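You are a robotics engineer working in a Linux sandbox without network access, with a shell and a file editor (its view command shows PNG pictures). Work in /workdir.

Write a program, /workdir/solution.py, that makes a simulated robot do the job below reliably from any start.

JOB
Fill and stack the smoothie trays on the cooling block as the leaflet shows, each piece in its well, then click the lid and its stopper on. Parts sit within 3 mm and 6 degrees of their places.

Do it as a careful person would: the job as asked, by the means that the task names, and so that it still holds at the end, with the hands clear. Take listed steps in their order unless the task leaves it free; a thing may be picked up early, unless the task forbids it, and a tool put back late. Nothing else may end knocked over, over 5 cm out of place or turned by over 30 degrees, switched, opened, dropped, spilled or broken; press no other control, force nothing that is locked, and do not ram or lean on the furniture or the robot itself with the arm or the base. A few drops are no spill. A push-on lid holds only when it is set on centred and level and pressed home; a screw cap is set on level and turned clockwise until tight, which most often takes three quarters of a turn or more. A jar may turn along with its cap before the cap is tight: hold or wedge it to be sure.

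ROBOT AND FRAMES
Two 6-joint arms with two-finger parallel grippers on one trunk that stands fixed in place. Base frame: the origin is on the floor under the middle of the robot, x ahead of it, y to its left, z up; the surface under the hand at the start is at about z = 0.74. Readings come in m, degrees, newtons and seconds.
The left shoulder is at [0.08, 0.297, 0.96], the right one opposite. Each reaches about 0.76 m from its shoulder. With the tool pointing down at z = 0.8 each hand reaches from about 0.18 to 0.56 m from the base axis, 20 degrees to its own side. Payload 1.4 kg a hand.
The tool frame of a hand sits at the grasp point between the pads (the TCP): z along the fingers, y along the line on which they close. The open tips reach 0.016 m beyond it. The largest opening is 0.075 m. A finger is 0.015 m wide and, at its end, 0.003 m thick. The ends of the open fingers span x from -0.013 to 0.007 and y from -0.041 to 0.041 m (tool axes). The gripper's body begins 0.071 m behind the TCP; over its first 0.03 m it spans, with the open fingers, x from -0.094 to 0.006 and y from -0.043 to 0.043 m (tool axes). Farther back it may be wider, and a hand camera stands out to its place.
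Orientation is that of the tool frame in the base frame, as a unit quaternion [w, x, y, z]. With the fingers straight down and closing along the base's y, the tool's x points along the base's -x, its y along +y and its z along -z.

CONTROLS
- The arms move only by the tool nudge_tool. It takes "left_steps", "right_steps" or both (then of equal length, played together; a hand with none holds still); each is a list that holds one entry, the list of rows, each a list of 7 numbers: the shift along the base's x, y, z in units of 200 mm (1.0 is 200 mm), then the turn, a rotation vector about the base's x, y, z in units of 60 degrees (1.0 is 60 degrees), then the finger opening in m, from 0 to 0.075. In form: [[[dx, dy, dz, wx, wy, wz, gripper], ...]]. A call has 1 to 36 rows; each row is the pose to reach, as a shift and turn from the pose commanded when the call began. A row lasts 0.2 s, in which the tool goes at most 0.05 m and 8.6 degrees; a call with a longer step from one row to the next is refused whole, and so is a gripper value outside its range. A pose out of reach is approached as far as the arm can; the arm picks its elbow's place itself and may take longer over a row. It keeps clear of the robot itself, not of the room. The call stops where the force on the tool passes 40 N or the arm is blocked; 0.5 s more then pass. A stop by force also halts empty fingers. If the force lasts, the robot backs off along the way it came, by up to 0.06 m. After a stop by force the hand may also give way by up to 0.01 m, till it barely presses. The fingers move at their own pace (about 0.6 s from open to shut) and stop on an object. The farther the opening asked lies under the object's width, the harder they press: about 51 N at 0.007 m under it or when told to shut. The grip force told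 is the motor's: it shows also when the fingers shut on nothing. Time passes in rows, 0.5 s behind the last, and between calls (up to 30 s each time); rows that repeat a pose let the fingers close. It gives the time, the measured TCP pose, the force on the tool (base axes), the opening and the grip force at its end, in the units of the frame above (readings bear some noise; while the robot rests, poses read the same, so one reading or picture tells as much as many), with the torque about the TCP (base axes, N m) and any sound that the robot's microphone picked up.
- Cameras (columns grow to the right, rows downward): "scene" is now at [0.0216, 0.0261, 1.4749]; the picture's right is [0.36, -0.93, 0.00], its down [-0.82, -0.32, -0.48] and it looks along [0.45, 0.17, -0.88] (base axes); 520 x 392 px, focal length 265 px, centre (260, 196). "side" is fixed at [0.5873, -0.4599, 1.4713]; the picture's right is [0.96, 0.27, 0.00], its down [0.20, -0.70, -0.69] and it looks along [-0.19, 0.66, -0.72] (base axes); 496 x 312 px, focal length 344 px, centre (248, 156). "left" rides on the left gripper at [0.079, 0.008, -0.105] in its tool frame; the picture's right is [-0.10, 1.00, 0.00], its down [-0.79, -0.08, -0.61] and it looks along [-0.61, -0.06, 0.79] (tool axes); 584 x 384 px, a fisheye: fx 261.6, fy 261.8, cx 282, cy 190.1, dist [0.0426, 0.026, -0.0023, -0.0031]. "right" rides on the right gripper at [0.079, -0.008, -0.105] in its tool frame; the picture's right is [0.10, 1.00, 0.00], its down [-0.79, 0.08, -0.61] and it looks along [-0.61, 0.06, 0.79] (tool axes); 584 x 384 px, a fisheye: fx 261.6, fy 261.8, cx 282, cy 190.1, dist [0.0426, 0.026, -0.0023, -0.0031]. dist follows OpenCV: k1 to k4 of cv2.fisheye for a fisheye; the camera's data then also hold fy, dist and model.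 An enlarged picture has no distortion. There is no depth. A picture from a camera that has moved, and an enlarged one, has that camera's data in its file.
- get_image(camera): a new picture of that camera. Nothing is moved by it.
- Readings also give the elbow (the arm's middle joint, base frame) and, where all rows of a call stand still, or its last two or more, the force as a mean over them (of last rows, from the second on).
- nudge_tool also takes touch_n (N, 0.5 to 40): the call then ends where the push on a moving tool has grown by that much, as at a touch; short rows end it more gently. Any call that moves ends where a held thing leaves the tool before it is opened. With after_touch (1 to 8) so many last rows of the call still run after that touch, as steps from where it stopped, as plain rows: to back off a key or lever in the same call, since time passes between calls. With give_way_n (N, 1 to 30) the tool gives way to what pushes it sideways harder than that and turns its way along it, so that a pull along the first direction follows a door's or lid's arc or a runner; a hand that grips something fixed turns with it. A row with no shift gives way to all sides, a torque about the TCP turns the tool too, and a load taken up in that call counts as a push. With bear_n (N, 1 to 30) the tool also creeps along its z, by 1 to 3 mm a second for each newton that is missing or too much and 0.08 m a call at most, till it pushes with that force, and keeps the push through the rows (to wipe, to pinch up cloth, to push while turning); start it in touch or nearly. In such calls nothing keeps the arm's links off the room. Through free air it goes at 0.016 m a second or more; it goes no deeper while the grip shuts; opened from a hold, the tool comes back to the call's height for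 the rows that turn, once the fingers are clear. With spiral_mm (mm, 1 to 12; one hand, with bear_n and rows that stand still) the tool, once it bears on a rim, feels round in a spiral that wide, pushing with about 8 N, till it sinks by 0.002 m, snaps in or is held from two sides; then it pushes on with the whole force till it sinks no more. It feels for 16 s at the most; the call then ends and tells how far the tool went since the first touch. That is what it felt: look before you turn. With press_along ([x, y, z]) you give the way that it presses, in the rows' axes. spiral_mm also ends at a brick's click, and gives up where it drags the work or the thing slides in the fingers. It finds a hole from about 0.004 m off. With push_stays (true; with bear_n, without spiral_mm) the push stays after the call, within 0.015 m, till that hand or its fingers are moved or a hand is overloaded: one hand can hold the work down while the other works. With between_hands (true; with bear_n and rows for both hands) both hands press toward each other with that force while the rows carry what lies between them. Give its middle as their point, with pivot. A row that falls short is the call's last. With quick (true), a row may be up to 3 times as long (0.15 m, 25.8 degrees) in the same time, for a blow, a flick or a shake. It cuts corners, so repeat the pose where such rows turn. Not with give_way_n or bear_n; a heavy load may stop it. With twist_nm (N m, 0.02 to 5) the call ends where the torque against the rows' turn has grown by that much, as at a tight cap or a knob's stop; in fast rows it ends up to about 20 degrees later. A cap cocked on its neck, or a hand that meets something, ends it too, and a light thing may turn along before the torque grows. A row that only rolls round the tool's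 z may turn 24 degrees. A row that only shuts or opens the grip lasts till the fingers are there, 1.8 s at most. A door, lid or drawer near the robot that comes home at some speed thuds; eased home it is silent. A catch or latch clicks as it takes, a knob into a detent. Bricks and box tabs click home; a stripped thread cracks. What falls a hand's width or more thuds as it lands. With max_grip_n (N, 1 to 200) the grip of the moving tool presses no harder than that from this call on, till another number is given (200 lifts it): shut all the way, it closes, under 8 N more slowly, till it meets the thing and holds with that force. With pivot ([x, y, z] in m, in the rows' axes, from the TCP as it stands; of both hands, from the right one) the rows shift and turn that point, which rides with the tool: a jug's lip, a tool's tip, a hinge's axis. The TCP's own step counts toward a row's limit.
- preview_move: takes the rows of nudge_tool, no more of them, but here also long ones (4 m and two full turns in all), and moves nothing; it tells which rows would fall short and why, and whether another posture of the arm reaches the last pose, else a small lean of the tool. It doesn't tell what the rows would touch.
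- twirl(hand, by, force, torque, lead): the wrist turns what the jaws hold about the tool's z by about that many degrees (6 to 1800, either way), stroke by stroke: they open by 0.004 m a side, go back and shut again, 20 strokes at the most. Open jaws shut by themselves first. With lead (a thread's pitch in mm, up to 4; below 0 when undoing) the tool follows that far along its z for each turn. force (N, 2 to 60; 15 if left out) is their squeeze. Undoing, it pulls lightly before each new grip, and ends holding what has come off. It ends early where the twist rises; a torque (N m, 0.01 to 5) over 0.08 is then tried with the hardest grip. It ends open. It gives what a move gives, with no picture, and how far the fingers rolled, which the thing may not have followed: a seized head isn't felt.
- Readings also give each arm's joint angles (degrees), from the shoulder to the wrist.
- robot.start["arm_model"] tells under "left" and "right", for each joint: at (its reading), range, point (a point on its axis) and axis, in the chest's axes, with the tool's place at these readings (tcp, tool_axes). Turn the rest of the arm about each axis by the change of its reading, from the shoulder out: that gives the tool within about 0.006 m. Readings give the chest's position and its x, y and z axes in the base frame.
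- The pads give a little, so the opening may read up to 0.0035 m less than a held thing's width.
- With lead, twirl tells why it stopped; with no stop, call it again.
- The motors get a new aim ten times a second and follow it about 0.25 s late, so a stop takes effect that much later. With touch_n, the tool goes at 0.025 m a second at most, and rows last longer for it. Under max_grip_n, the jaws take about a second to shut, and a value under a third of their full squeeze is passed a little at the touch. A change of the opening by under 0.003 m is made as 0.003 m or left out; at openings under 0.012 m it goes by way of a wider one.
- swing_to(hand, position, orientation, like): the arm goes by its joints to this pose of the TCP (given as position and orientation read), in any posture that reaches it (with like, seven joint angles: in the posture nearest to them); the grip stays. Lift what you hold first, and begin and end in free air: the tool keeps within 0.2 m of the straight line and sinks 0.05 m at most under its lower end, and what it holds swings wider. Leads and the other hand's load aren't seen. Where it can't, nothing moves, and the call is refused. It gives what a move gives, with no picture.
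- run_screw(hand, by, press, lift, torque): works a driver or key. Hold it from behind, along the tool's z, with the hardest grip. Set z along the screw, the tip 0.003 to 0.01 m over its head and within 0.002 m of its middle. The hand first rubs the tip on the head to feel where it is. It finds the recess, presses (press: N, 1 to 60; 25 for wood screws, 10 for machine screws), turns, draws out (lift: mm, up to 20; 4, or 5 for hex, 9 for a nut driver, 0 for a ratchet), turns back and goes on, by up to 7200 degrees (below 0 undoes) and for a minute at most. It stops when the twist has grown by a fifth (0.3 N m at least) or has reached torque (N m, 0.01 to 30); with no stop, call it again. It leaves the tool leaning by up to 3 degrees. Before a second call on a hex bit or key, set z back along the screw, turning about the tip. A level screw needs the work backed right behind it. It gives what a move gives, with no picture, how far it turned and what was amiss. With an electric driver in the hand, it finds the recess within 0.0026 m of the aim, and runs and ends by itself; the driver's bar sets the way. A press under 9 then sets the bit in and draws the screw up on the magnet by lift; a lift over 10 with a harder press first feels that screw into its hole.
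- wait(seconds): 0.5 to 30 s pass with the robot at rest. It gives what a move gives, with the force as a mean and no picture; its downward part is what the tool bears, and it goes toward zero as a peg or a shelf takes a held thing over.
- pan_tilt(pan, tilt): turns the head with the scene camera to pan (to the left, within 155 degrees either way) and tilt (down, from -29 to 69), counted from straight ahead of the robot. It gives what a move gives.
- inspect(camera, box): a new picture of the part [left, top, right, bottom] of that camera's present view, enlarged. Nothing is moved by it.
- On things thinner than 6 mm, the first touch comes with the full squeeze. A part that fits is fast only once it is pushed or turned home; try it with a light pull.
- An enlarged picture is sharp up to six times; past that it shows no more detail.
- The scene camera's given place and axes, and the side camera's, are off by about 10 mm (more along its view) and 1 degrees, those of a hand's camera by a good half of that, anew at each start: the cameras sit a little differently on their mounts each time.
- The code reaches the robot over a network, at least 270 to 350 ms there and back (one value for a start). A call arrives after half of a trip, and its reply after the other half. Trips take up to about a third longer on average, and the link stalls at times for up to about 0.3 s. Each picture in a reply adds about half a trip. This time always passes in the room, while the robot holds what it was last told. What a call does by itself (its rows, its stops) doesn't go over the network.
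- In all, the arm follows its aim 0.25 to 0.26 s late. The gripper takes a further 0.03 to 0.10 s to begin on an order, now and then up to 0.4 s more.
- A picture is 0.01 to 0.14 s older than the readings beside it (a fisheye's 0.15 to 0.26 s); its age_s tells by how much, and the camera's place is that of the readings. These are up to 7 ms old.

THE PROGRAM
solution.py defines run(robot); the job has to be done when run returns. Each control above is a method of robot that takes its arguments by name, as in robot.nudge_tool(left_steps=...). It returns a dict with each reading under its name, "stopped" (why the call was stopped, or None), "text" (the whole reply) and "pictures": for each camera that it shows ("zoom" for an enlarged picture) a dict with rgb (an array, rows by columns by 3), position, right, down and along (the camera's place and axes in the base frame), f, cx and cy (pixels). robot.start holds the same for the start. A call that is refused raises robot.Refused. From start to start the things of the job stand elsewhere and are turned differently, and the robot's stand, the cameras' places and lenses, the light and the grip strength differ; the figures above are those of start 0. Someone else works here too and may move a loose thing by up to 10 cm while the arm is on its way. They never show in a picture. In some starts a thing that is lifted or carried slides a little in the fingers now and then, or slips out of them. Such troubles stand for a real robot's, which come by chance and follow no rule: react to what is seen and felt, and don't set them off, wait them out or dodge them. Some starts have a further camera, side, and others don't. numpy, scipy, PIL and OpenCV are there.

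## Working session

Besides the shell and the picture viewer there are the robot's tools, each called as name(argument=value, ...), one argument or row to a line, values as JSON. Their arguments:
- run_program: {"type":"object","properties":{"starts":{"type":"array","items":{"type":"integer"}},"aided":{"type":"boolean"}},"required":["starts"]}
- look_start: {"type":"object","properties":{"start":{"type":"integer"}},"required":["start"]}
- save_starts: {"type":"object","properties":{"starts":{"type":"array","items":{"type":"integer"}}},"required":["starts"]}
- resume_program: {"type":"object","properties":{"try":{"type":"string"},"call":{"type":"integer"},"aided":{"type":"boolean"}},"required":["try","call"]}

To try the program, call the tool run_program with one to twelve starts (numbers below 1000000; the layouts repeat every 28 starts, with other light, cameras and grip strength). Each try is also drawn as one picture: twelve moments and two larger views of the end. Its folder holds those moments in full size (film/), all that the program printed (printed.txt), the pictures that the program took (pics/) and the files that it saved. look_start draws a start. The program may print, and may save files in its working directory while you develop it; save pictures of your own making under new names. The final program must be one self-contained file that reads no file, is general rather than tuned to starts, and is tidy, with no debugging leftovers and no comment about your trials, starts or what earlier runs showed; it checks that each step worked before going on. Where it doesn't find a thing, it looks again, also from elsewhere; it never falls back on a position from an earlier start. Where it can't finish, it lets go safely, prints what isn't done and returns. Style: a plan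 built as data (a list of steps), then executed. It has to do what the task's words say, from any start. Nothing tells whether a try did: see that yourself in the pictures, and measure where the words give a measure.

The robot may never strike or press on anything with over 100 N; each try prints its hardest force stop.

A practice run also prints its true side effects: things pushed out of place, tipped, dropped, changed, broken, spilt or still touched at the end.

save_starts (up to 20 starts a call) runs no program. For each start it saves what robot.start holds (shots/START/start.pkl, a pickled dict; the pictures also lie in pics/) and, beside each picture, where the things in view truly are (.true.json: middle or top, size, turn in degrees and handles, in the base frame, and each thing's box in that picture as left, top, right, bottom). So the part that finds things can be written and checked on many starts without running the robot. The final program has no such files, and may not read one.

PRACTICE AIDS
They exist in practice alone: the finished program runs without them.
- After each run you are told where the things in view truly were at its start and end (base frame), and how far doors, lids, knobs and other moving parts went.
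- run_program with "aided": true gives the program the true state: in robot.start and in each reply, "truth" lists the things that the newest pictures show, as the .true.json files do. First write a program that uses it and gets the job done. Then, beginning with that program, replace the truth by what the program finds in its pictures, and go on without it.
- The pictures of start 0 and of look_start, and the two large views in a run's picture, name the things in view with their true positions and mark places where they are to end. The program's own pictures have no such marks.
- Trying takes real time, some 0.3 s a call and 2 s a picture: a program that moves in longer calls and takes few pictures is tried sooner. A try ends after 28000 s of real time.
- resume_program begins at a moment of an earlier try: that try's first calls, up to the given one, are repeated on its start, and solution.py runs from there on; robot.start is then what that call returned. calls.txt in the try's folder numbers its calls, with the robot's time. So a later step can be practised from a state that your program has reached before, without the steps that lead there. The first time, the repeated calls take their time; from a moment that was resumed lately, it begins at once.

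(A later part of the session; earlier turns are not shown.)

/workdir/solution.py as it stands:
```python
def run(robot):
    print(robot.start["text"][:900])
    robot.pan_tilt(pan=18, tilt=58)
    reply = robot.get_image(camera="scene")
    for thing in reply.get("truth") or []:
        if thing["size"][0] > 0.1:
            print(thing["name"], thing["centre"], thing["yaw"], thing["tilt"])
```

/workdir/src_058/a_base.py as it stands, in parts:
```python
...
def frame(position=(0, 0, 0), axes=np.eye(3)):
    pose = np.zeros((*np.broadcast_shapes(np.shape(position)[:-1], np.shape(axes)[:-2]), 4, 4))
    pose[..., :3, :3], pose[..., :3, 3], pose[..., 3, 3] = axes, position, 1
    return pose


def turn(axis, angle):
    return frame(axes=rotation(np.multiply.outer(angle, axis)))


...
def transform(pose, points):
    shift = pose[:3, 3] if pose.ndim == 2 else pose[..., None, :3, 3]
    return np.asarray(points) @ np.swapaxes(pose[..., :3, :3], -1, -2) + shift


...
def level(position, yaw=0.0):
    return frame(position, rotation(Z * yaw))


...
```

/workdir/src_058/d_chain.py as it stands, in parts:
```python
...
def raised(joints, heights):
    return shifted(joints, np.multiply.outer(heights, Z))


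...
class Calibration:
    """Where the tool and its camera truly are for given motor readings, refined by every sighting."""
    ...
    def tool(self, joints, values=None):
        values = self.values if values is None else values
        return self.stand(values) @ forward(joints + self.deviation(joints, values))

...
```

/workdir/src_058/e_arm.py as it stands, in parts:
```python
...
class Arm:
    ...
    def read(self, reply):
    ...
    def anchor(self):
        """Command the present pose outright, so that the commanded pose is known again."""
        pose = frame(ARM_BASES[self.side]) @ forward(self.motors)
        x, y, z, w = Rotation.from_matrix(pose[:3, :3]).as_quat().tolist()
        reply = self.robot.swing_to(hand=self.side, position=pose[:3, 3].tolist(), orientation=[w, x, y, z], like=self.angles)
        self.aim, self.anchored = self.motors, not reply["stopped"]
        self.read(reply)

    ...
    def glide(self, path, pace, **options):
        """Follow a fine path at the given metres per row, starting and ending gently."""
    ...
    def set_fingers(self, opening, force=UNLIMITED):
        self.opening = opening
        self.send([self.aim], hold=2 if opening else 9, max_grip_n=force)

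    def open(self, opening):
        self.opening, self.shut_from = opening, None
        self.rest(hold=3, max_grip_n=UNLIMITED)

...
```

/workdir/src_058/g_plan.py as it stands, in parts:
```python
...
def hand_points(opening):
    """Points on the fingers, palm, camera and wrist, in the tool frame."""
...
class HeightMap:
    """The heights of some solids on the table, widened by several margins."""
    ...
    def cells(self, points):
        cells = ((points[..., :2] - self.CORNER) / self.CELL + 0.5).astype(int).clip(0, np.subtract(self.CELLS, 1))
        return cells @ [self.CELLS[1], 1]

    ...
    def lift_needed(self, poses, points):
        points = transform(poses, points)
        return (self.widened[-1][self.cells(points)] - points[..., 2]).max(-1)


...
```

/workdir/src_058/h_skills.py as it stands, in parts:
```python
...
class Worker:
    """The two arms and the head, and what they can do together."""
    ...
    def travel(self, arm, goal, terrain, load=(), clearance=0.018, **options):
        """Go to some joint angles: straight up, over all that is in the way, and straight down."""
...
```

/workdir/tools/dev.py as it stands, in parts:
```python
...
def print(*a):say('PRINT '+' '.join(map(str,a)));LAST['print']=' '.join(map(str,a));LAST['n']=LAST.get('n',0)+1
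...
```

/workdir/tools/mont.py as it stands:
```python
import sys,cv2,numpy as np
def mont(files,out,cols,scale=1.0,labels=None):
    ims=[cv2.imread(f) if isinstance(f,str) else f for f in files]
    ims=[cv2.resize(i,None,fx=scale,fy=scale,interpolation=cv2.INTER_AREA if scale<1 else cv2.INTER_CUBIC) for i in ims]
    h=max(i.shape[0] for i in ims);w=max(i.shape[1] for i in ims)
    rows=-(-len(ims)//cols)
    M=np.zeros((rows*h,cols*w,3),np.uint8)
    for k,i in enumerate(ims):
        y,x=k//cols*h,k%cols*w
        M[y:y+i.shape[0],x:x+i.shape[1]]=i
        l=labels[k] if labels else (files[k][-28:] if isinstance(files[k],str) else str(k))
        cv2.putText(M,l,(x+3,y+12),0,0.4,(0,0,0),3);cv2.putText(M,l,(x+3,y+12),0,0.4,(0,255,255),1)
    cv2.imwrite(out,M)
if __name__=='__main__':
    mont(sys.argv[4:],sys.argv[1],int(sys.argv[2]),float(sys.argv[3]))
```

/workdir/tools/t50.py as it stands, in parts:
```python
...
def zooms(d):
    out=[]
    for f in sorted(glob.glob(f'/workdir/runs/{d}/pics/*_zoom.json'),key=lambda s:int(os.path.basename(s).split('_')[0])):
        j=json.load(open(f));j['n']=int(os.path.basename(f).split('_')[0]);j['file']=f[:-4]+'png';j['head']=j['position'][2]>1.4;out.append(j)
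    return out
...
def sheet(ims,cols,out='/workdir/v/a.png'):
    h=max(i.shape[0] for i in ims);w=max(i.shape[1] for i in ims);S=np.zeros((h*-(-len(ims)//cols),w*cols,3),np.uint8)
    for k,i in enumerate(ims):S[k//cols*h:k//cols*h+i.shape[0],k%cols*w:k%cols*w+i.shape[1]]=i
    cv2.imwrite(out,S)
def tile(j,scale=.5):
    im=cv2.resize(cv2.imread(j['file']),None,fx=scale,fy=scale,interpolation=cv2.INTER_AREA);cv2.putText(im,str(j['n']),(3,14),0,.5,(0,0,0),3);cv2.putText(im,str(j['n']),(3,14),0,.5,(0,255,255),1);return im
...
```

resume_program(
  try="059_start14009",
  call=854,
  aided=true,
)

```text
start 14009: the program ran to its end; ended at 1568 s after 2 calls; force stops 0; side effects: none; picture: runs/060_start14009/film.png
truly, at the start (base frame, m): cooling block middle [0.553, 0.241, 0.755], turned -97.0 degrees; yellow freezer tray middle [0.575, 0.62, 0.768], turned -90.0 degrees; banana round middle [0.432, -0.087, 0.76], turned 10.0 degrees; banana round middle [0.429, -0.029, 0.76], turned 13.0 degrees; banana round middle [0.384, 0.131, 0.75], turned -9.0 degrees; large date middle [0.484, -0.03, 0.758], turned -8.0 degrees; large date middle [0.485, 0.027, 0.758], turned 0.0 degrees; green freezer tray middle [0.54, 0.432, 0.768], turned 0.0 degrees; banana round middle [0.432, 0.082, 0.76], turned 11.0 degrees; dried apricot middle [0.409, 0.02, 0.758], turned 174.0 degrees; banana round middle [0.336, -0.143, 0.76], turned -4.0 degrees; brazil nut middle [0.516, -0.141, 0.758], turned -146.0 degrees; brazil nut middle [0.486, -0.088, 0.758], turned 1.0 degrees; pink freezer tray middle [0.415, 0.62, 0.768], turned -90.0 degrees; dried apricot middle [0.345, 0.03, 0.758], turned -142.0 degrees; banana round middle [0.376, -0.084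, 0.76], turned -11.0 degrees
truly, at the end (base frame, m): cooling block middle [0.553, 0.241, 0.755], turned -98.0 degrees; yellow freezer tray middle [0.552, 0.241, 0.783], turned -98.0 degrees; banana round middle [0.517, 0.194, 0.813], turned 49.0 degrees; banana round middle [0.585, 0.289, 0.782], turned 41.0 degrees; banana round middle [0.518, 0.193, 0.782], turned 78.0 degrees; large date middle [0.377, -0.052, 0.758], turned 45.0 degrees; large date middle [0.53, 0.293, 0.842], turned 82.0 degrees; green freezer tray middle [0.552, 0.241, 0.814], turned -98.0 degrees; banana round middle [0.553, 0.241, 0.782], turned 38.0 degrees; dried apricot middle [0.409, 0.02, 0.758], turned 174.0 degrees; banana round middle [0.336, -0.143, 0.76], turned -4.0 degrees; brazil nut middle [0.529, 0.293, 0.811], turned -97.0 degrees; brazil nut middle [0.571, 0.187, 0.811], turned 82.0 degrees; pink freezer tray middle [0.551, 0.24, 0.845], turned -98.0 degrees; dried apricot middle [0.345, 0.03, 0.758], turned -142.0 degrees; banana round middle [0.584, 0.289, 0.813], turned 52.0 degrees
time_s: 1565.5
left_position: [0.3798, -0.0403, 0.8033]
left_orientation: [0.199, 0.436, 0.872, -0.099]
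left_contact_force: [-1.7, 2.2, 1.3]
left_mean force: [-2.03, 2.54, 0.81]
left_torque: [-0.01, 0.07, 0.0]
left_finger_gap: 0.052
left_finger_force: 0.0
left_joint angles: [46.3, 38.7, 0.0, 95.3, 20.5, 87.1, -6.2]
left_elbow: [0.1879, 0.1659, 1.1659]
right_position: [0.0151, -0.5474, 0.9774]
right_orientation: [-0.001, 0.766, 0.643, 0.0]
right_contact_force: [0.9, -0.4, -0.6]
right_mean force: [0.3, -0.58, -1.09]
right_torque: [-0.07, 0.01, 0.04]
right_finger_gap: 0.0315
right_finger_force: 0.1
right_joint angles: [-100.2, 5.2, 0.0, 99.7, 75.2, 90.1, -0.2]
right_elbow: [0.0522, -0.343, 1.2232]
left joints allow a turn about the tool's z of: [110.0, -130.0]
chest position: [-0.0001, 0.0001, 0.9601]
chest axes: [[1.0, 0.0, 0.0], [0.0, 1.0, 0.0], [0.0, 0.0, 1.0]]
head pan, tilt: [18.1, 58.
cooling block [0.553, 0.241, 0.755] -98.0 0
yellow freezer tray [0.552, 0.241, 0.783] -98.0 0
green freezer tray [0.552, 0.241, 0.814] -98.0 0
pink freezer tray [0.551, 0.24, 0.845] -98.0 0
```

```bash
cd /workdir; cat solution.py | head -3
```

```text
def run(robot):
    print(robot.start["text"][:900])
    robot.pan_tilt(pan=18, tilt=58)
```

resume_program(
  try="059_start14009",
  call=867,
  aided=true,
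)

```text
start 14009: the program crashed; ended at 1590 s after 2 calls; force stops 0; side effects: pack yellow date is still touched; picture: runs/061_start14009/film.png
truly, at the start (base frame, m): cooling block middle [0.553, 0.241, 0.755], turned -97.0 degrees; yellow freezer tray middle [0.575, 0.62, 0.768], turned -90.0 degrees; banana round middle [0.432, -0.087, 0.76], turned 10.0 degrees; banana round middle [0.429, -0.029, 0.76], turned 13.0 degrees; banana round middle [0.384, 0.131, 0.75], turned -9.0 degrees; large date middle [0.484, -0.03, 0.758], turned -8.0 degrees; large date middle [0.485, 0.027, 0.758], turned 0.0 degrees; green freezer tray middle [0.54, 0.432, 0.768], turned 0.0 degrees; banana round middle [0.432, 0.082, 0.76], turned 11.0 degrees; dried apricot middle [0.409, 0.02, 0.758], turned 174.0 degrees; banana round middle [0.336, -0.143, 0.76], turned -4.0 degrees; brazil nut middle [0.516, -0.141, 0.758], turned -146.0 degrees; brazil nut middle [0.486, -0.088, 0.758], turned 1.0 degrees; pink freezer tray middle [0.415, 0.62, 0.768], turned -90.0 degrees; dried apricot middle [0.345, 0.03, 0.758], turned -142.0 degrees; banana round middle [0.376, -0.084, 0.76], turned -11.0 degrees
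truly, at the end (base frame, m): cooling block middle [0.553, 0.241, 0.755], turned -98.0 degrees; yellow freezer tray middle [0.552, 0.241, 0.783], turned -98.0 degrees; large date middle [0.377, -0.052, 0.775], turned 45.0 degrees; large date middle [0.53, 0.293, 0.842], turned 82.0 degrees; green freezer tray middle [0.552, 0.241, 0.814], turned -98.0 degrees; dried apricot middle [0.409, 0.02, 0.758], turned 174.0 degrees; banana round middle [0.336, -0.143, 0.76], turned -4.0 degrees; pink freezer tray middle [0.551, 0.24, 0.845], turned -98.0 degrees; dried apricot middle [0.345, 0.03, 0.758], turned -142.0 degrees; tray lid middle [0.59, 0.01, 0.76], turned -90.0 degrees; fruit board middle [0.5, -0.03, 0.748], turned -90.0 degrees; napkin middle [0.736, -0.288, 0.772], its own corners [[0.748, -0.215, 0.74], [0.799, -0.292, 0.744], [0.727, -0.368, 0.741], [0.693, -0.295, 0.775]], 19% lying open
4.03 times; it has an f, cx and cy of its own
cooling block [0.553, 0.241, 0.755] -98.0 0
yellow freezer tray [0.552, 0.241, 0.783] -98.0 0
green freezer tray [0.552, 0.241, 0.814] -98.0 0
pink freezer tray [0.551, 0.24, 0.845] -98.0 0
tray lid [0.59, 0.01, 0.76] -90.0 0
fruit board [0.5, -0.03, 0.748] -90.0 0
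Traceback (most recent call last):
  File "solution.py", line 6, in run
    if thing["size"][0] > 0.1:
       ~~~~~^^^^^^^^
KeyError: 'size'
```

resume_program(
  try="059_start14009",
  call=868,
  aided=true,
)

```text
start 14009: the program ran to its end; ended at 1595 s after 2 calls; force stops 0; side effects: pack yellow date is still touched; pack pink is still touched; picture: runs/062_start14009/film.png
truly, at the start (base frame, m): cooling block middle [0.553, 0.241, 0.755], turned -97.0 degrees; yellow freezer tray middle [0.575, 0.62, 0.768], turned -90.0 degrees; banana round middle [0.432, -0.087, 0.76], turned 10.0 degrees; banana round middle [0.429, -0.029, 0.76], turned 13.0 degrees; banana round middle [0.384, 0.131, 0.75], turned -9.0 degrees; large date middle [0.484, -0.03, 0.758], turned -8.0 degrees; large date middle [0.485, 0.027, 0.758], turned 0.0 degrees; green freezer tray middle [0.54, 0.432, 0.768], turned 0.0 degrees; banana round middle [0.432, 0.082, 0.76], turned 11.0 degrees; dried apricot middle [0.409, 0.02, 0.758], turned 174.0 degrees; banana round middle [0.336, -0.143, 0.76], turned -4.0 degrees; brazil nut middle [0.516, -0.141, 0.758], turned -146.0 degrees; brazil nut middle [0.486, -0.088, 0.758], turned 1.0 degrees; pink freezer tray middle [0.415, 0.62, 0.768], turned -90.0 degrees; dried apricot middle [0.345, 0.03, 0.758], turned -142.0 degrees; banana round middle [0.376, -0.084, 0.76], turned -11.0 degrees
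truly, at the end (base frame, m): cooling block middle [0.555, 0.241, 0.755], turned -97.0 degrees; yellow freezer tray middle [0.563, 0.237, 0.792], turned -90.0 degrees; large date middle [0.566, 0.135, 0.887], turned 79.0 degrees; large date middle [0.535, 0.293, 0.846], turned 90.0 degrees; green freezer tray middle [0.563, 0.24, 0.823], turned -89.0 degrees; dried apricot middle [0.409, 0.02, 0.758], turned 174.0 degrees; banana round middle [0.336, -0.143, 0.76], turned -4.0 degrees; pink freezer tray middle [0.564, 0.244, 0.853], turned -89.0 degrees; dried apricot middle [0.345, 0.03, 0.758], turned -142.0 degrees; tray lid middle [0.59, 0.01, 0.76], turned -90.0 degrees; fruit board middle [0.5, -0.03, 0.748], turned -90.0 degrees; tray leaflet middle [0.793, 0.22, 0.873], turned -97.0 degrees; tray board middle [0.495, 0.54, 0.745], turned -90.0 degrees
time_s: 1592.7
left_position: [0.5672, 0.1463, 0.8895]
left_orientation: [0.218, 0.136, 0.964, -0.064]
left_contact_force: [0.1, -7.7, 5.0]
left_mean force: [-0.13, -7.25, 4.51]
left_torque: [0.0, 0.05, 0.05]
left_finger_gap: 0.0382
left_finger_force: 0.5
left_joint angles: [15.6, 46.8, 0.0, 60.6, 46.6, 86.1, 0.4]
left_elbow: [0.2649, 0.2429, 1.1409]
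right_position: [0.0141, -0.5484, 0.9796]
right_orientation: [0.002, 0.767, 0.641, -0.003]
right_contact_force: [0.7, -0.5, -0.1]
right_mean force: [0.05, -0.78, -0.54]
right_torque: [-0.07, 0.01, 0.03]
right_finger_gap: 0.0315
right_finger_force: 0.1
right_joint angles: [-100.4, 5.0, 0.0, 99.4, 75.3, 90.1, -0.2]
right_elbow: [0.0522, -0.342, 1.2232]
left joints allow a turn about the tool's z of: [120.0, -120.0]
chest position: [-0.0002, -0.0001, 0.9601]
chest axes: [[1.0, 0.0, 0.0001], [0.0, 1.0, 0.0002], [-0.0001, -0.0002, 1.0]]
head pan,
cooling block [0.555, 0.241, 0.755] -97.0 0
yellow freezer tray [0.563, 0.237, 0.792] -90.0 6
green freezer tray [0.563, 0.24, 0.823] -89.0 6
pink freezer tray [0.564, 0.244, 0.853] -89.0 6
tray lid [0.59, 0.01, 0.76] -90.0 0
fruit board [0.5, -0.03, 0.748] -90.0 0
tray leaflet [0.793, 0.22, 0.873] -97.0 0
tray board [0.495, 0.54, 0.745] -90.0 0
```

```bash
cd /workdir; cp solution_059.py solution.py; cat src/d_chain.py
```

```text
# ---------------------------------------------------------------- an arm's links

# Joints: azimuth, shoulder, elbow, wrist, side, roll.
AZIMUTH, SHOULDER, ELBOW, WRIST, SIDE, ROLL = range(6)
LOWEST = np.array([-115, -25, 35, -85, -60, -114]) * DEG
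HIGHEST = np.array([115, 85, 165, 85, 60, 114]) * DEG
SPARE = np.array([5, 5, 9, 2.3, 5, 3]) * DEG
ARM_BASES = {"left": (0.06, 0.3, 0.96), "right": (0.06, -0.3, 0.96)}
SHOULDER_OUT, UPPER_ARM, FOREARM, WRIST_LINK, HAND_LINK, TCP_ASIDE = 0.02, 0.264, 0.25224, 0.074, 0.1663, 0.044
FOREARM_BEND = 13.76 * DEG


def forward(joints):
    """Tool poses, from the arm's base, for joint angles."""
    azimuth, shoulder, elbow, wrist, side, roll = np.moveaxis(np.asarray(joints)[..., None], -2, 0)
    pitch = shoulder + elbow + wrist
    links = ((UPPER_ARM, shoulder), (FOREARM, shoulder + elbow - FOREARM_BEND), (WRIST_LINK, pitch))
    reach = SHOULDER_OUT * X + sum(length * (np.sin(angle) * X + np.cos(angle) * Z) for length, angle in links)
    swing = rotation(azimuth * Z)
    axes = swing @ rotation(pitch * Y) @ rotation(-side * X) @ rotation(roll * Z)
    return frame((swing @ reach[..., None])[..., 0] + axes @ [TCP_ASIDE, 0, HAND_LINK], axes)


def inverse(poses):
    """Joint angles for tool poses; for a pose that is too far, the elbow ends just beyond its limit."""
    axes = poses[..., :3, :3]
    x, y, z = np.moveaxis(poses[..., :3, 3] - axes @ [TCP_ASIDE, 0, HAND_LINK], -1, 0)
    azimuth = np.arctan2(y, x)
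    local = rotation(-azimuth[..., None] * Z) @ axes
    pitch = np.arctan2(local[..., 0, 2], local[..., 2, 2]) % (2 * np.pi)
    out, up = np.hypot(x, y) - SHOULDER_OUT - WRIST_LINK * np.sin(pitch), z - WRIST_LINK * np.cos(pitch)
    cosine = (out ** 2 + up ** 2 - UPPER_ARM ** 2 - FOREARM ** 2) / (2 * UPPER_ARM * FOREARM)
    cosine = cosine.clip(-1, np.cos(LOWEST[ELBOW] - FOREARM_BEND - DEG))
    bend = np.arccos(cosine)
    shoulder = np.arctan2(out, up) - np.arctan2(FOREARM * np.sin(bend), UPPER_ARM + FOREARM * cosine)
    elbow = bend + FOREARM_BEND
    return np.stack([azimuth, shoulder, elbow, pitch - shoulder - elbow, np.arcsin(local[..., 1, 2].clip(-1, 1)),
                     np.arctan2(local[..., 1, 0], local[..., 1, 1])], -1)


def joint_margin(joints):
    return np.minimum(joints - LOWEST, HIGHEST - joints).min(-1)


def shifted(joints, shifts):
    """Joint angles that shift the fingertips so; where the elbow or the wrist is at its end, the tool leans outward for it."""
    tips, outward = moved(forward(joints) @ frame(TIPS), shifts), -rotation(joints[..., AZIMUTH, None] * Z) @ Y

    def leaning(angles):
        return inverse(moved(tips, spin=angles[..., None] * outward) @ frame(-TIPS))

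    lean = np.zeros(tips.shape[:-2])
    for step in 20 * DEG / 2 ** np.arange(10):
        found = leaning(lean + step)
        lean += step * (np.maximum(LOWEST[ELBOW] - found[..., ELBOW], found[..., WRIST] - HIGHEST[WRIST]) > 0.5 * DEG)
    return leaning(lean).clip(LOWEST - DEG, HIGHEST + DEG)


def raised(joints, heights):
    return shifted(joints, np.multiply.outer(heights, Z))


def derivative(function, at, step=1e-5):
    here = function(at)
    return here, np.array([function(at + step * axis) - here for axis in np.eye(len(at))]).T / step


class Calibration:
    """Where the tool and its camera truly are for given motor readings, refined by every sighting."""

    # Joint zeros, base shift, base tilt, camera turn about the fingertips, sag of five links.
    TYPICAL = np.r_[[0] * 9, np.array([0, -0.95, 0, 0, 0, 0.45, 0.2, 0.4, 0.73, 0.93]) * DEG]
    SPREAD = np.r_[np.array([1.3, 0.25, 0.25, 2.6, 1.6, 2.6]) * DEG, 0.010, 0.010, 0.002,
                   np.array([0.25, 0.3, 0.25, 0.6, 0.15, 0.15, 0.15, 0.2, 0.2, 0.2]) * DEG]
    SHIFT_PER_WRIST_ZERO = 0.26

    def __init__(self, base, mount):
        self.base, self.mount = frame(base), mount
        self.values, self.covariance = self.TYPICAL.copy(), np.diag(self.SPREAD ** 2)

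    def stand(self, values):
        return moved(self.base, values[6:9] + self.SHIFT_PER_WRIST_ZERO * values[WRIST] * X, (*values[9:11], 0))

    @staticmethod
    def deviation(joints, values):
        _, shoulder, elbow, wrist, side, _ = np.moveaxis(joints, -1, 0)
        forearm, pitch, sag = np.sin(shoulder + elbow - FOREARM_BEND), shoulder + elbow + wrist, values[14:]
        return values[:6] + np.stack([0 * side, sag[0] * np.sin(shoulder) + sag[1] * forearm, sag[2] * forearm,
                                      sag[3] * np.sin(pitch), sag[4] * np.sin(side) * np.cos(pitch), 0 * side], -1)

    def tool(self, joints, values=None):
        values = self.values if values is None else values
        return self.stand(values) @ forward(joints + self.deviation(joints, values))

    def camera(self, joints, values=None):
        values = self.values if values is None else values
        return self.tool(joints, values) @ frame(TIPS, rotation(values[11:14])) @ frame(-TIPS) @ self.mount

    def joints(self, poses):
        true = inverse(inv(self.stand(self.values)) @ poses)
        return true - self.deviation(true - self.values[:6], self.values)

    def learn(self, joints, seen, known, covariance):
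        """Take in that a thing whose pose is known was seen so from the camera. False if that can't be."""
        def mismatch(values):
            return np.concatenate(difference(self.camera(joints, values) @ seen, known))

        values = self.values
        for _ in range(3):
            residual, jacobian = derivative(mismatch, values)
            residual = residual + jacobian @ (self.values - values)
            weight = inv(jacobian @ self.covariance @ jacobian.T + covariance)
            gain = self.covariance @ jacobian.T @ weight
            values = self.values - gain @ residual
        if residual @ weight @ residual > 30:
            return False
        self.values, self.covariance = values, self.covariance - gain @ jacobian @ self.covariance
        return True
```

```bash
cd /workdir; tools/r <<'E'
from t50 import *
import lib
mot=lambda a:np.array([-a[0],a[1],a[3],a[4],a[5]-90,-a[6]])*DEG
cal=Calibration(ARM_BASES['left'],np.eye(4))
hov=mot([46.3,38.7,0,95.3,20.5,87.1,-6.2]);start=raised(hov,-.018)
goal=mot([11.2,46.8,0,60.6,46.6,86.1,.4])
print(cal.tool(start)[:3,3],cal.tool(goal)[:3,3])
tray=level((.551,.24,.863),-98*DEG)
T=HeightMap([transform(tray,s) for s in BODIES['pink tray']])
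pts=np.vstack([hand_points(.038),transform(frame(.012*Z)@turn(Z,np.pi/2),OBLONG)])
class A(Arm):
    def __init__(s):s.motors=start;s.gap=s.opening=.038;s.calibration=cal
    def send(s,aims,**k):s.aims=aims
    def follow(s,path,**k):s.path=np.vstack([s.motors,path]);Arm.follow(s,path)
a=A();Worker.travel(None,a,goal,T,[pts[-len(OBLONG):]])
P=cal.tool(a.path)
Q=transform(P,pts);raw=(T.heights.ravel()[T.cells(Q)]-Q[...,2]).max(-1)
for j,p,l,r,aim in zip(a.path,P,T.lift_needed(P,pts),raw,a.aims):print((j/DEG).round(1),(p[:3,3]*1e3).round(0),'clear',round(-l*1e3),round(-r*1e3),'aim',(cal.tool(aim)[:3,3]*1e3).round(0))
E
```

```text
[ 0.38 -0.04  0.79] [0.58 0.19 0.89]
[-46.3  40.8  96.4  17.3  -2.9   6.2] [380. -36. 785.] clear 26 26 aim [375. -31. 775.]
[-44.9  41.   94.9  18.5  -2.9   5.9] [390. -31. 789.] clear 29 29 aim [380. -22. 777.]
[-41.6  41.6  91.6  21.2  -3.    5.3] [414. -18. 798.] clear 39 39 aim [401.  -8. 789.]
[-37.   42.4  86.9  25.1  -3.2   4.4] [447.   4. 811.] clear 52 52 aim [430.  15. 801.]
[-32.7  42.6  81.9  29.8  -3.3   3.6] [475.  27. 830.] clear 71 71 aim [456.  39. 819.]
[-28.6  42.7  76.6  34.9  -3.4   2.9] [499.  53. 851.] clear 92 92 aim [480.  63. 841.]
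[-24.6  43.1  70.9  40.1  -3.5   2.1] [521.  80. 873.] clear 84 114 aim [501.  89. 862.]
[-20.5  43.9  64.8  45.4  -3.6   1.4] [541. 110. 894.] clear 36 57 aim [525. 116. 884.]
[-16.2  45.2  59.5  49.4  -3.8   0.5] [559. 145. 908.] clear 26 26 aim [542. 149. 898.]
[-11.8  46.6  53.9  53.5  -3.9  -0.3] [573. 181. 922.] clear 43 68 aim [580. 180. 917.]
[-11.2  46.7  55.6  51.7  -3.9  -0.4] [575. 187. 914.] clear 49 60 aim [585. 186. 904.]
[-11.2  46.7  58.2  49.1  -3.9  -0.4] [575. 187. 903.] clear 38 49 aim [581. 185. 890.]
[-11.2  46.7  59.9  47.3  -3.9  -0.4] [575. 187. 895.] clear 30 41 aim [576. 186. 881.]
[-11.2  46.8  60.6  46.6  -3.9  -0.4] [575. 187. 891.] clear 26 37 aim [573. 187. 877.]
```

```bash
cd /workdir; cat tools/build.py; cat > tools/x20.py <<'E'

def run(robot):
    r=robot.wait(seconds=.5);robot.start=dict(r,pictures=robot.get_image(camera='left')['pictures'])
    a=Arm(robot,'left');a.opening=a.gap-.001;a.anchor();robot.pan_tilt(pan=18,tilt=58)
    def truth():
        T=robot.get_image(camera='scene')['truth']
        return {t['name'].split()[0]+str(i)*('date' in t['name']):(t['centre'],t['yaw'],t['tilt']) for i,t in enumerate(T) if 'centre' in t and 'tilt' in t and ('pink' in t['name'] or 'date' in t['name'])}
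    t0=truth();print(t0,transform(a.tool,.012*Z).round(4))
    date=min((v[0] for k,v in t0.items() if k!='pink'),key=lambda c:norm(c-a.tool[:3,3]))
    off=date-transform(a.tool,.012*Z);a.calibration.values[0]+=off[1]/.45/.8;off=date-transform(a.tool,.012*Z);a.calibration.values[6:9]+=off*[1,1,0];print('off',off)
    mot=lambda a:np.array([-a[0],a[1],a[3],a[4],a[5]-90,-a[6]])*DEG
    start,goal=a.motors,mot([10,46.8,0,60.6,46.6,86.1,.4])
    tray=level((.551,.24,.863),-98*DEG);T=HeightMap([transform(tray,s) for s in BODIES['pink tray']])
    load=[transform(frame(.012*Z)@turn(Z,np.pi/2),OBLONG)]
    for c in (.04,.03,.024,.018,.014,.010,.006,.002):
        Worker.travel(None,a,goal,T,load,c);t=truth();print(c,t['pink'],[v[0] for k,v in t.items() if k!='pink'],transform(a.tool,.012*Z).round(4))
        if t['pink']!=t0['pink']:break
        Worker.travel(None,a,raised(start,.02),T,load,.05);a.glide([start],.004);a.anchor()
E
tools/r tools/build.py tools/x20.py
```

```text
# tools/r tools/build.py [dev.py ...] : concatenate src/ (+ optional dev files) into solution.py
import glob,sys
open('/workdir/solution.py','w').write('\n'.join(open(f).read() for f in sorted(glob.glob('/workdir/src/[a-z]_*.py'))+sys.argv[1:]))
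```

resume_program(
  try="059_start14009",
  call=867,
  aided=true,
)

```text
start 14009: the program crashed; ended at 1594 s after 6 calls; force stops 0; side effects: pack yellow date is still touched; picture: runs/063_start14009/film.png
truly, at the start (base frame, m): cooling block middle [0.553, 0.241, 0.755], turned -97.0 degrees; yellow freezer tray middle [0.575, 0.62, 0.768], turned -90.0 degrees; banana round middle [0.432, -0.087, 0.76], turned 10.0 degrees; banana round middle [0.429, -0.029, 0.76], turned 13.0 degrees; banana round middle [0.384, 0.131, 0.75], turned -9.0 degrees; large date middle [0.484, -0.03, 0.758], turned -8.0 degrees; large date middle [0.485, 0.027, 0.758], turned 0.0 degrees; green freezer tray middle [0.54, 0.432, 0.768], turned 0.0 degrees; banana round middle [0.432, 0.082, 0.76], turned 11.0 degrees; dried apricot middle [0.409, 0.02, 0.758], turned 174.0 degrees; banana round middle [0.336, -0.143, 0.76], turned -4.0 degrees; brazil nut middle [0.516, -0.141, 0.758], turned -146.0 degrees; brazil nut middle [0.486, -0.088, 0.758], turned 1.0 degrees; pink freezer tray middle [0.415, 0.62, 0.768], turned -90.0 degrees; dried apricot middle [0.345, 0.03, 0.758], turned -142.0 degrees; banana round middle [0.376, -0.084, 0.76], turned -11.0 degrees
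truly, at the end (base frame, m): cooling block middle [0.553, 0.241, 0.755], turned -98.0 degrees; yellow freezer tray middle [0.552, 0.241, 0.783], turned -98.0 degrees; large date middle [0.373, -0.047, 0.779], turned 45.0 degrees; large date middle [0.53, 0.293, 0.842], turned 82.0 degrees; green freezer tray middle [0.552, 0.241, 0.814], turned -98.0 degrees; dried apricot middle [0.409, 0.02, 0.758], turned 174.0 degrees; banana round middle [0.336, -0.143, 0.76], turned -4.0 degrees; pink freezer tray middle [0.551, 0.24, 0.845], turned -98.0 degrees; dried apricot middle [0.345, 0.03, 0.758], turned -142.0 degrees; tray lid middle [0.59, 0.01, 0.76], turned -90.0 degrees; fruit board middle [0.5, -0.03, 0.748], turned -90.0 degrees; napkin middle [0.736, -0.288, 0.772], its own corners [[0.748, -0.215, 0.74], [0.799, -0.292, 0.744], [0.727, -0.368, 0.741], [0.693, -0.295, 0.775]], 19% lying open
{'large2': ([0.377, -0.052, 0.775], 45.0, 4), 'large3': ([0.53, 0.293, 0.842], 82.0, 0), 'pink': ([0.551, 0.24, 0.845], -98.0, 0)} [ 0.3867 -0.0379  0.7724]
off [ 0.00379888 -0.00169356  0.00286953]
Traceback (most recent call last):
  File "solution.py", line 2157, in run
    Worker.travel(None,a,goal,T,load,c);t=truth();print(c,t['pink'],[v[0] for k,v in t.items() if k!='pink'],transform(a.tool,.012*Z).round(4))
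    ~~~~~~~~~~~~~^^^^^^^^^^^^^^^^^^^^^^
  File "solution.py", line 1662, in travel
    arm.glide(np.vstack(path), np.r_[climb, [0.04] * len(line), climb], **options)
    ~~~~~~~~~^^^^^^^^^^^^^^^^^^^^^^^^^^^^^^^^^^^^^^^^^^^^^^^^^^^^^^^^^^^^^^^^^^^^^
  File "solution.py", line 866, in glide
    return self.follow(np.transpose([np.interp(marks, rows, angles) for angles in path.T]), **options)
           ~~~~~~~~~~~^^^^^^^^^^^^^^^^^^^^^^^^^^^^^^^^^^^^^^^^^^^^^^^^^^^^^^^^^^^^^^^^^^^^^^^^^^^^^^^^
  File "solution.py", line 828, in follow
    return self.send(aims + self.DROOP + lead, **options)
           ~~~~~~~~~^^^^^^^^^^^^^^^^^^^^^^^^^^^^^^^^^^^^^
  File "solution.py", line 813, in send
    raise Setback(f"the {self.side} arm did not get there: {reply['stopped'] or 'out of reach'}")
<run_path>.Setback: the left arm did not get there: stopped in row 3 (left hand): the held thing left the tool; the commanded pose is now the measured one
```

```bash
cd /workdir; tools/r <<'E'
s=open('tools/x20.py').read()
s=s.replace("    start,goal=a.motors,","    start=a.motors;a.open(.055);a.glide([raised(start,.02)],.004);a.set_fingers(.038);start=raised(start,.004);a.glide([start],.004);a.anchor()\n    goal=").replace("[v[0] for k,v in t.items() if k!='pink'],","")
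open('tools/x20.py','w').write(s)
E
tools/r tools/build.py tools/x20.py
```

```text
(no output)
```

resume_program(
  try="059_start14009",
  call=867,
  aided=true,
)

```text
start 14009: the program ran to its end; ended at 1696 s after 42 calls; force stops 0; side effects: pack pink is still touched; picture: runs/064_start14009/film.png
truly, at the start (base frame, m): cooling block middle [0.553, 0.241, 0.755], turned -97.0 degrees; yellow freezer tray middle [0.575, 0.62, 0.768], turned -90.0 degrees; banana round middle [0.432, -0.087, 0.76], turned 10.0 degrees; banana round middle [0.429, -0.029, 0.76], turned 13.0 degrees; banana round middle [0.384, 0.131, 0.75], turned -9.0 degrees; large date middle [0.484, -0.03, 0.758], turned -8.0 degrees; large date middle [0.485, 0.027, 0.758], turned 0.0 degrees; green freezer tray middle [0.54, 0.432, 0.768], turned 0.0 degrees; banana round middle [0.432, 0.082, 0.76], turned 11.0 degrees; dried apricot middle [0.409, 0.02, 0.758], turned 174.0 degrees; banana round middle [0.336, -0.143, 0.76], turned -4.0 degrees; brazil nut middle [0.516, -0.141, 0.758], turned -146.0 degrees; brazil nut middle [0.486, -0.088, 0.758], turned 1.0 degrees; pink freezer tray middle [0.415, 0.62, 0.768], turned -90.0 degrees; dried apricot middle [0.345, 0.03, 0.758], turned -142.0 degrees; banana round middle [0.376, -0.084, 0.76], turned -11.0 degrees
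truly, at the end (base frame, m): cooling block middle [0.556, 0.242, 0.755], turned -96.0 degrees; yellow freezer tray middle [0.563, 0.24, 0.794], turned -91.0 degrees; large date middle [0.376, -0.051, 0.758], turned 45.0 degrees; large date middle [0.535, 0.299, 0.847], turned 89.0 degrees; green freezer tray middle [0.563, 0.245, 0.825], turned -91.0 degrees; dried apricot middle [0.409, 0.02, 0.758], turned 174.0 degrees; banana round middle [0.336, -0.143, 0.76], turned -4.0 degrees; pink freezer tray middle [0.564, 0.249, 0.856], turned -91.0 degrees; dried apricot middle [0.345, 0.03, 0.758], turned -142.0 degrees; tray lid middle [0.59, 0.01, 0.76], turned -90.0 degrees; fruit board middle [0.5, -0.03, 0.748], turned -90.0 degrees; tray leaflet middle [0.793, 0.22, 0.873], turned -97.0 degrees; tray board middle [0.495, 0.54, 0.745], turned -90.0 degrees
{'large2': ([0.377, -0.052, 0.775], 45.0, 4), 'large3': ([0.53, 0.293, 0.842], 82.0, 0), 'pink': ([0.551, 0.24, 0.845], -98.0, 0)} [ 0.3867 -0.0379  0.7724]
off [ 0.00379888 -0.00169356  0.00286953]
0.04 ([0.551, 0.24, 0.845], -98.0, 0) [0.5821 0.1751 0.881 ]
0.03 ([0.551, 0.24, 0.845], -98.0, 0) [0.5824 0.1749 0.8829]
0.024 ([0.551, 0.24, 0.845], -98.0, 0) [0.582  0.1754 0.8819]
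0.018 ([0.551, 0.24, 0.845], -98.0, 0) [0.5823 0.1737 0.8834]
0.014 ([0.551, 0.24, 0.845], -98.0, 0) [0.5818 0.1731 0.8837]
0.01 ([0.551, 0.24, 0.845], -98.0, 0) [0.5805 0.1725 0.8829]
0.006 ([0.564, 0.249, 0.856], -91.0, 7) [0.5689 0.1275 0.8841]
```

```bash
cd /workdir; cp solution_059.py solution.py; tools/r <<'E'
from t50 import *
Zs=zooms('059_start2801')
nut=(.618,-.125,.754)
S=[j for j in Zs if not j['head'] and norm(np.subtract(j['position'],nut))<.22]
for j in S:print(j['n'],np.round(j['position'],3),np.round(j['along'],2),round(j['f']),end=' | ')
sheet([tile(j,.42) for j in S if j['n']>300][:28],7)
E
```

```text
618 [ 0.5  -0.17  0.84] [ 0.89  0.32 -0.33] 777 | 622 [ 0.55 -0.06  0.88] [ 0.5  -0.51 -0.7 ] 1022 | 625 [ 0.52 -0.21  0.83] [ 0.76  0.6  -0.26] 854 | 648 [ 0.5  -0.18  0.84] [ 0.86  0.4  -0.32] 772 | 651 [ 0.55 -0.07  0.89] [ 0.52 -0.47 -0.71] 1020 | 676 [ 0.53 -0.2   0.84] [ 0.79  0.51 -0.34] 782 | 689 [ 0.54 -0.2   0.8 ] [ 0.76  0.56 -0.32] 962 | 1127 [ 0.44 -0.12  0.87] [ 0.8   0.38 -0.46] 948 | 1135 [ 0.45 -0.13  0.85] [ 0.77  0.42 -0.48] 1201 | 
```

View /workdir/v/a.png

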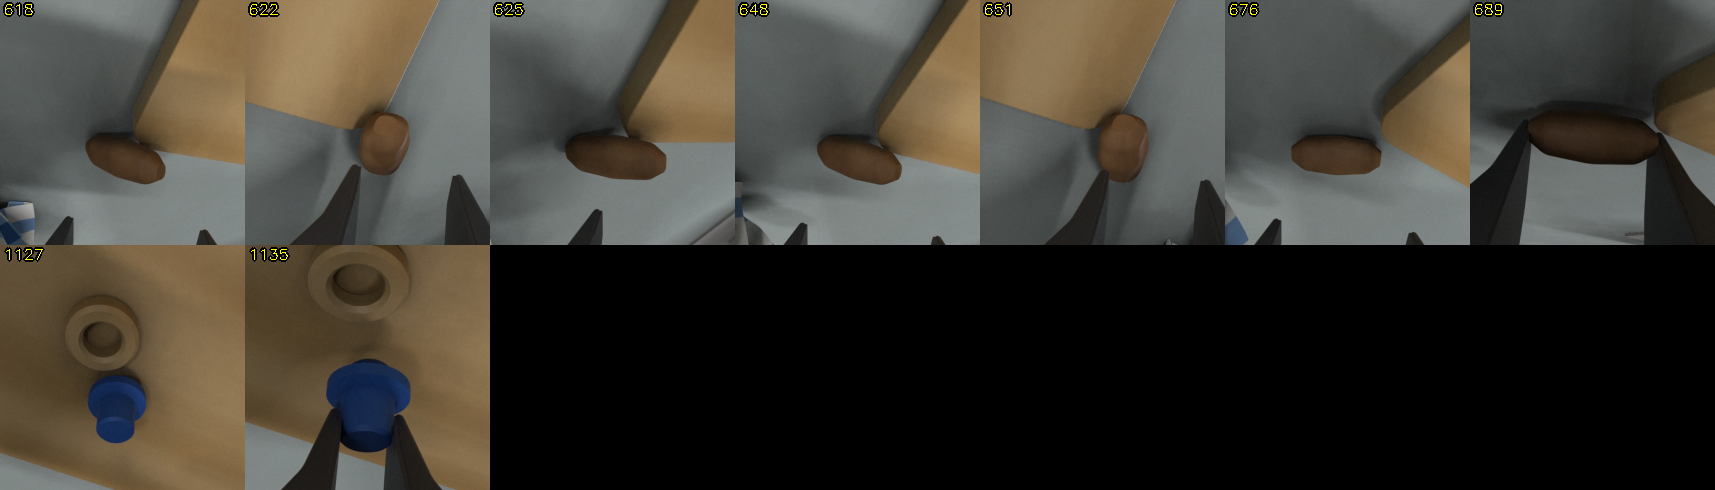

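```bash
cd /workdir; tools/r <<'E'
from t50 import *
Zs=zooms('059_start2801')
S=[j for j in Zs if not j['head'] and 395<j['n']<618]
for j in S:print(j['n'],np.round(j['position'],2),np.round(j['along'],1),round(j['f']),end=' | ')
sheet([tile(j,.36) for j in S][-32:],8)
H=[j for j in Zs if j['head'] and 596<j['n']<618];print([(j['n'],round(j['f'])) for j in H])
sheet([tile(j,.8) for j in H][-8:],4,'/workdir/v/b.png')
E
```

```text
415 [ 0.31 -0.09  0.88] [ 0.9 -0.1 -0.4] 933 | 429 [ 0.32 -0.1   0.86] [ 0.9 -0.1 -0.4] 1072 | 432 [0.52 0.34 0.93] [-0.1 -0.8 -0.5] 282 | 433 [0.52 0.34 0.93] [-0.1 -0.8 -0.5] 1059 | 437 [0.52 0.34 0.9 ] [-0.1 -0.9 -0.5] 282 | 438 [0.52 0.34 0.9 ] [-0.1 -0.9 -0.5] 1053 | 440 [0.52 0.34 0.9 ] [-0.1 -0.9 -0.5] 282 | 441 [0.52 0.34 0.9 ] [-0.1 -0.9 -0.5] 1053 | 455 [0.36 0.67 0.91] [-0.7  0.2 -0.7] 973 | 468 [0.26 0.49 0.88] [ 0.5  0.8 -0.4] 953 | 479 [0.24 0.49 0.85] [ 0.6  0.8 -0.2] 840 | 493 [0.36 0.65 0.95] [ 0.1 -0.3 -0.9] 1114 | 505 [0.39 0.48 0.86] [-0.1  0.9 -0.3] 936 | 517 [0.35 0.61 0.92] [-0.6  0.3 -0.7] 1064 | 530 [0.36 0.67 0.94] [ 0.1 -0.4 -0.9] 1086 | 542 [0.27 0.47 0.85] [ 0.4  0.9 -0.2] 855 | 556 [0.27 0.47 0.85] [ 0.4  0.9 -0.2] 868 | 568 [0.28 0.49 0.89] [ 0.3  0.8 -0.5] 1037 | 581 [0.27 0.48 0.85] [ 0.4  0.9 -0.2] 855 | 594 [0.24 0.49 0.85] [ 0.6  0.8 -0.2] 853 | 606 [0.27 0.49 0.88] [ 0.4  0.8 -0.4] 973 | [(597, 1614), (598, 874), (599, 1019), (600, 1496), (601, 1600), (602, 1590), (603, 1590), (608, 323), (609, 1614), (610, 874), (611, 1019), (612, 1499), (613, 1600), (614, 1590), (615, 1600)]
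```

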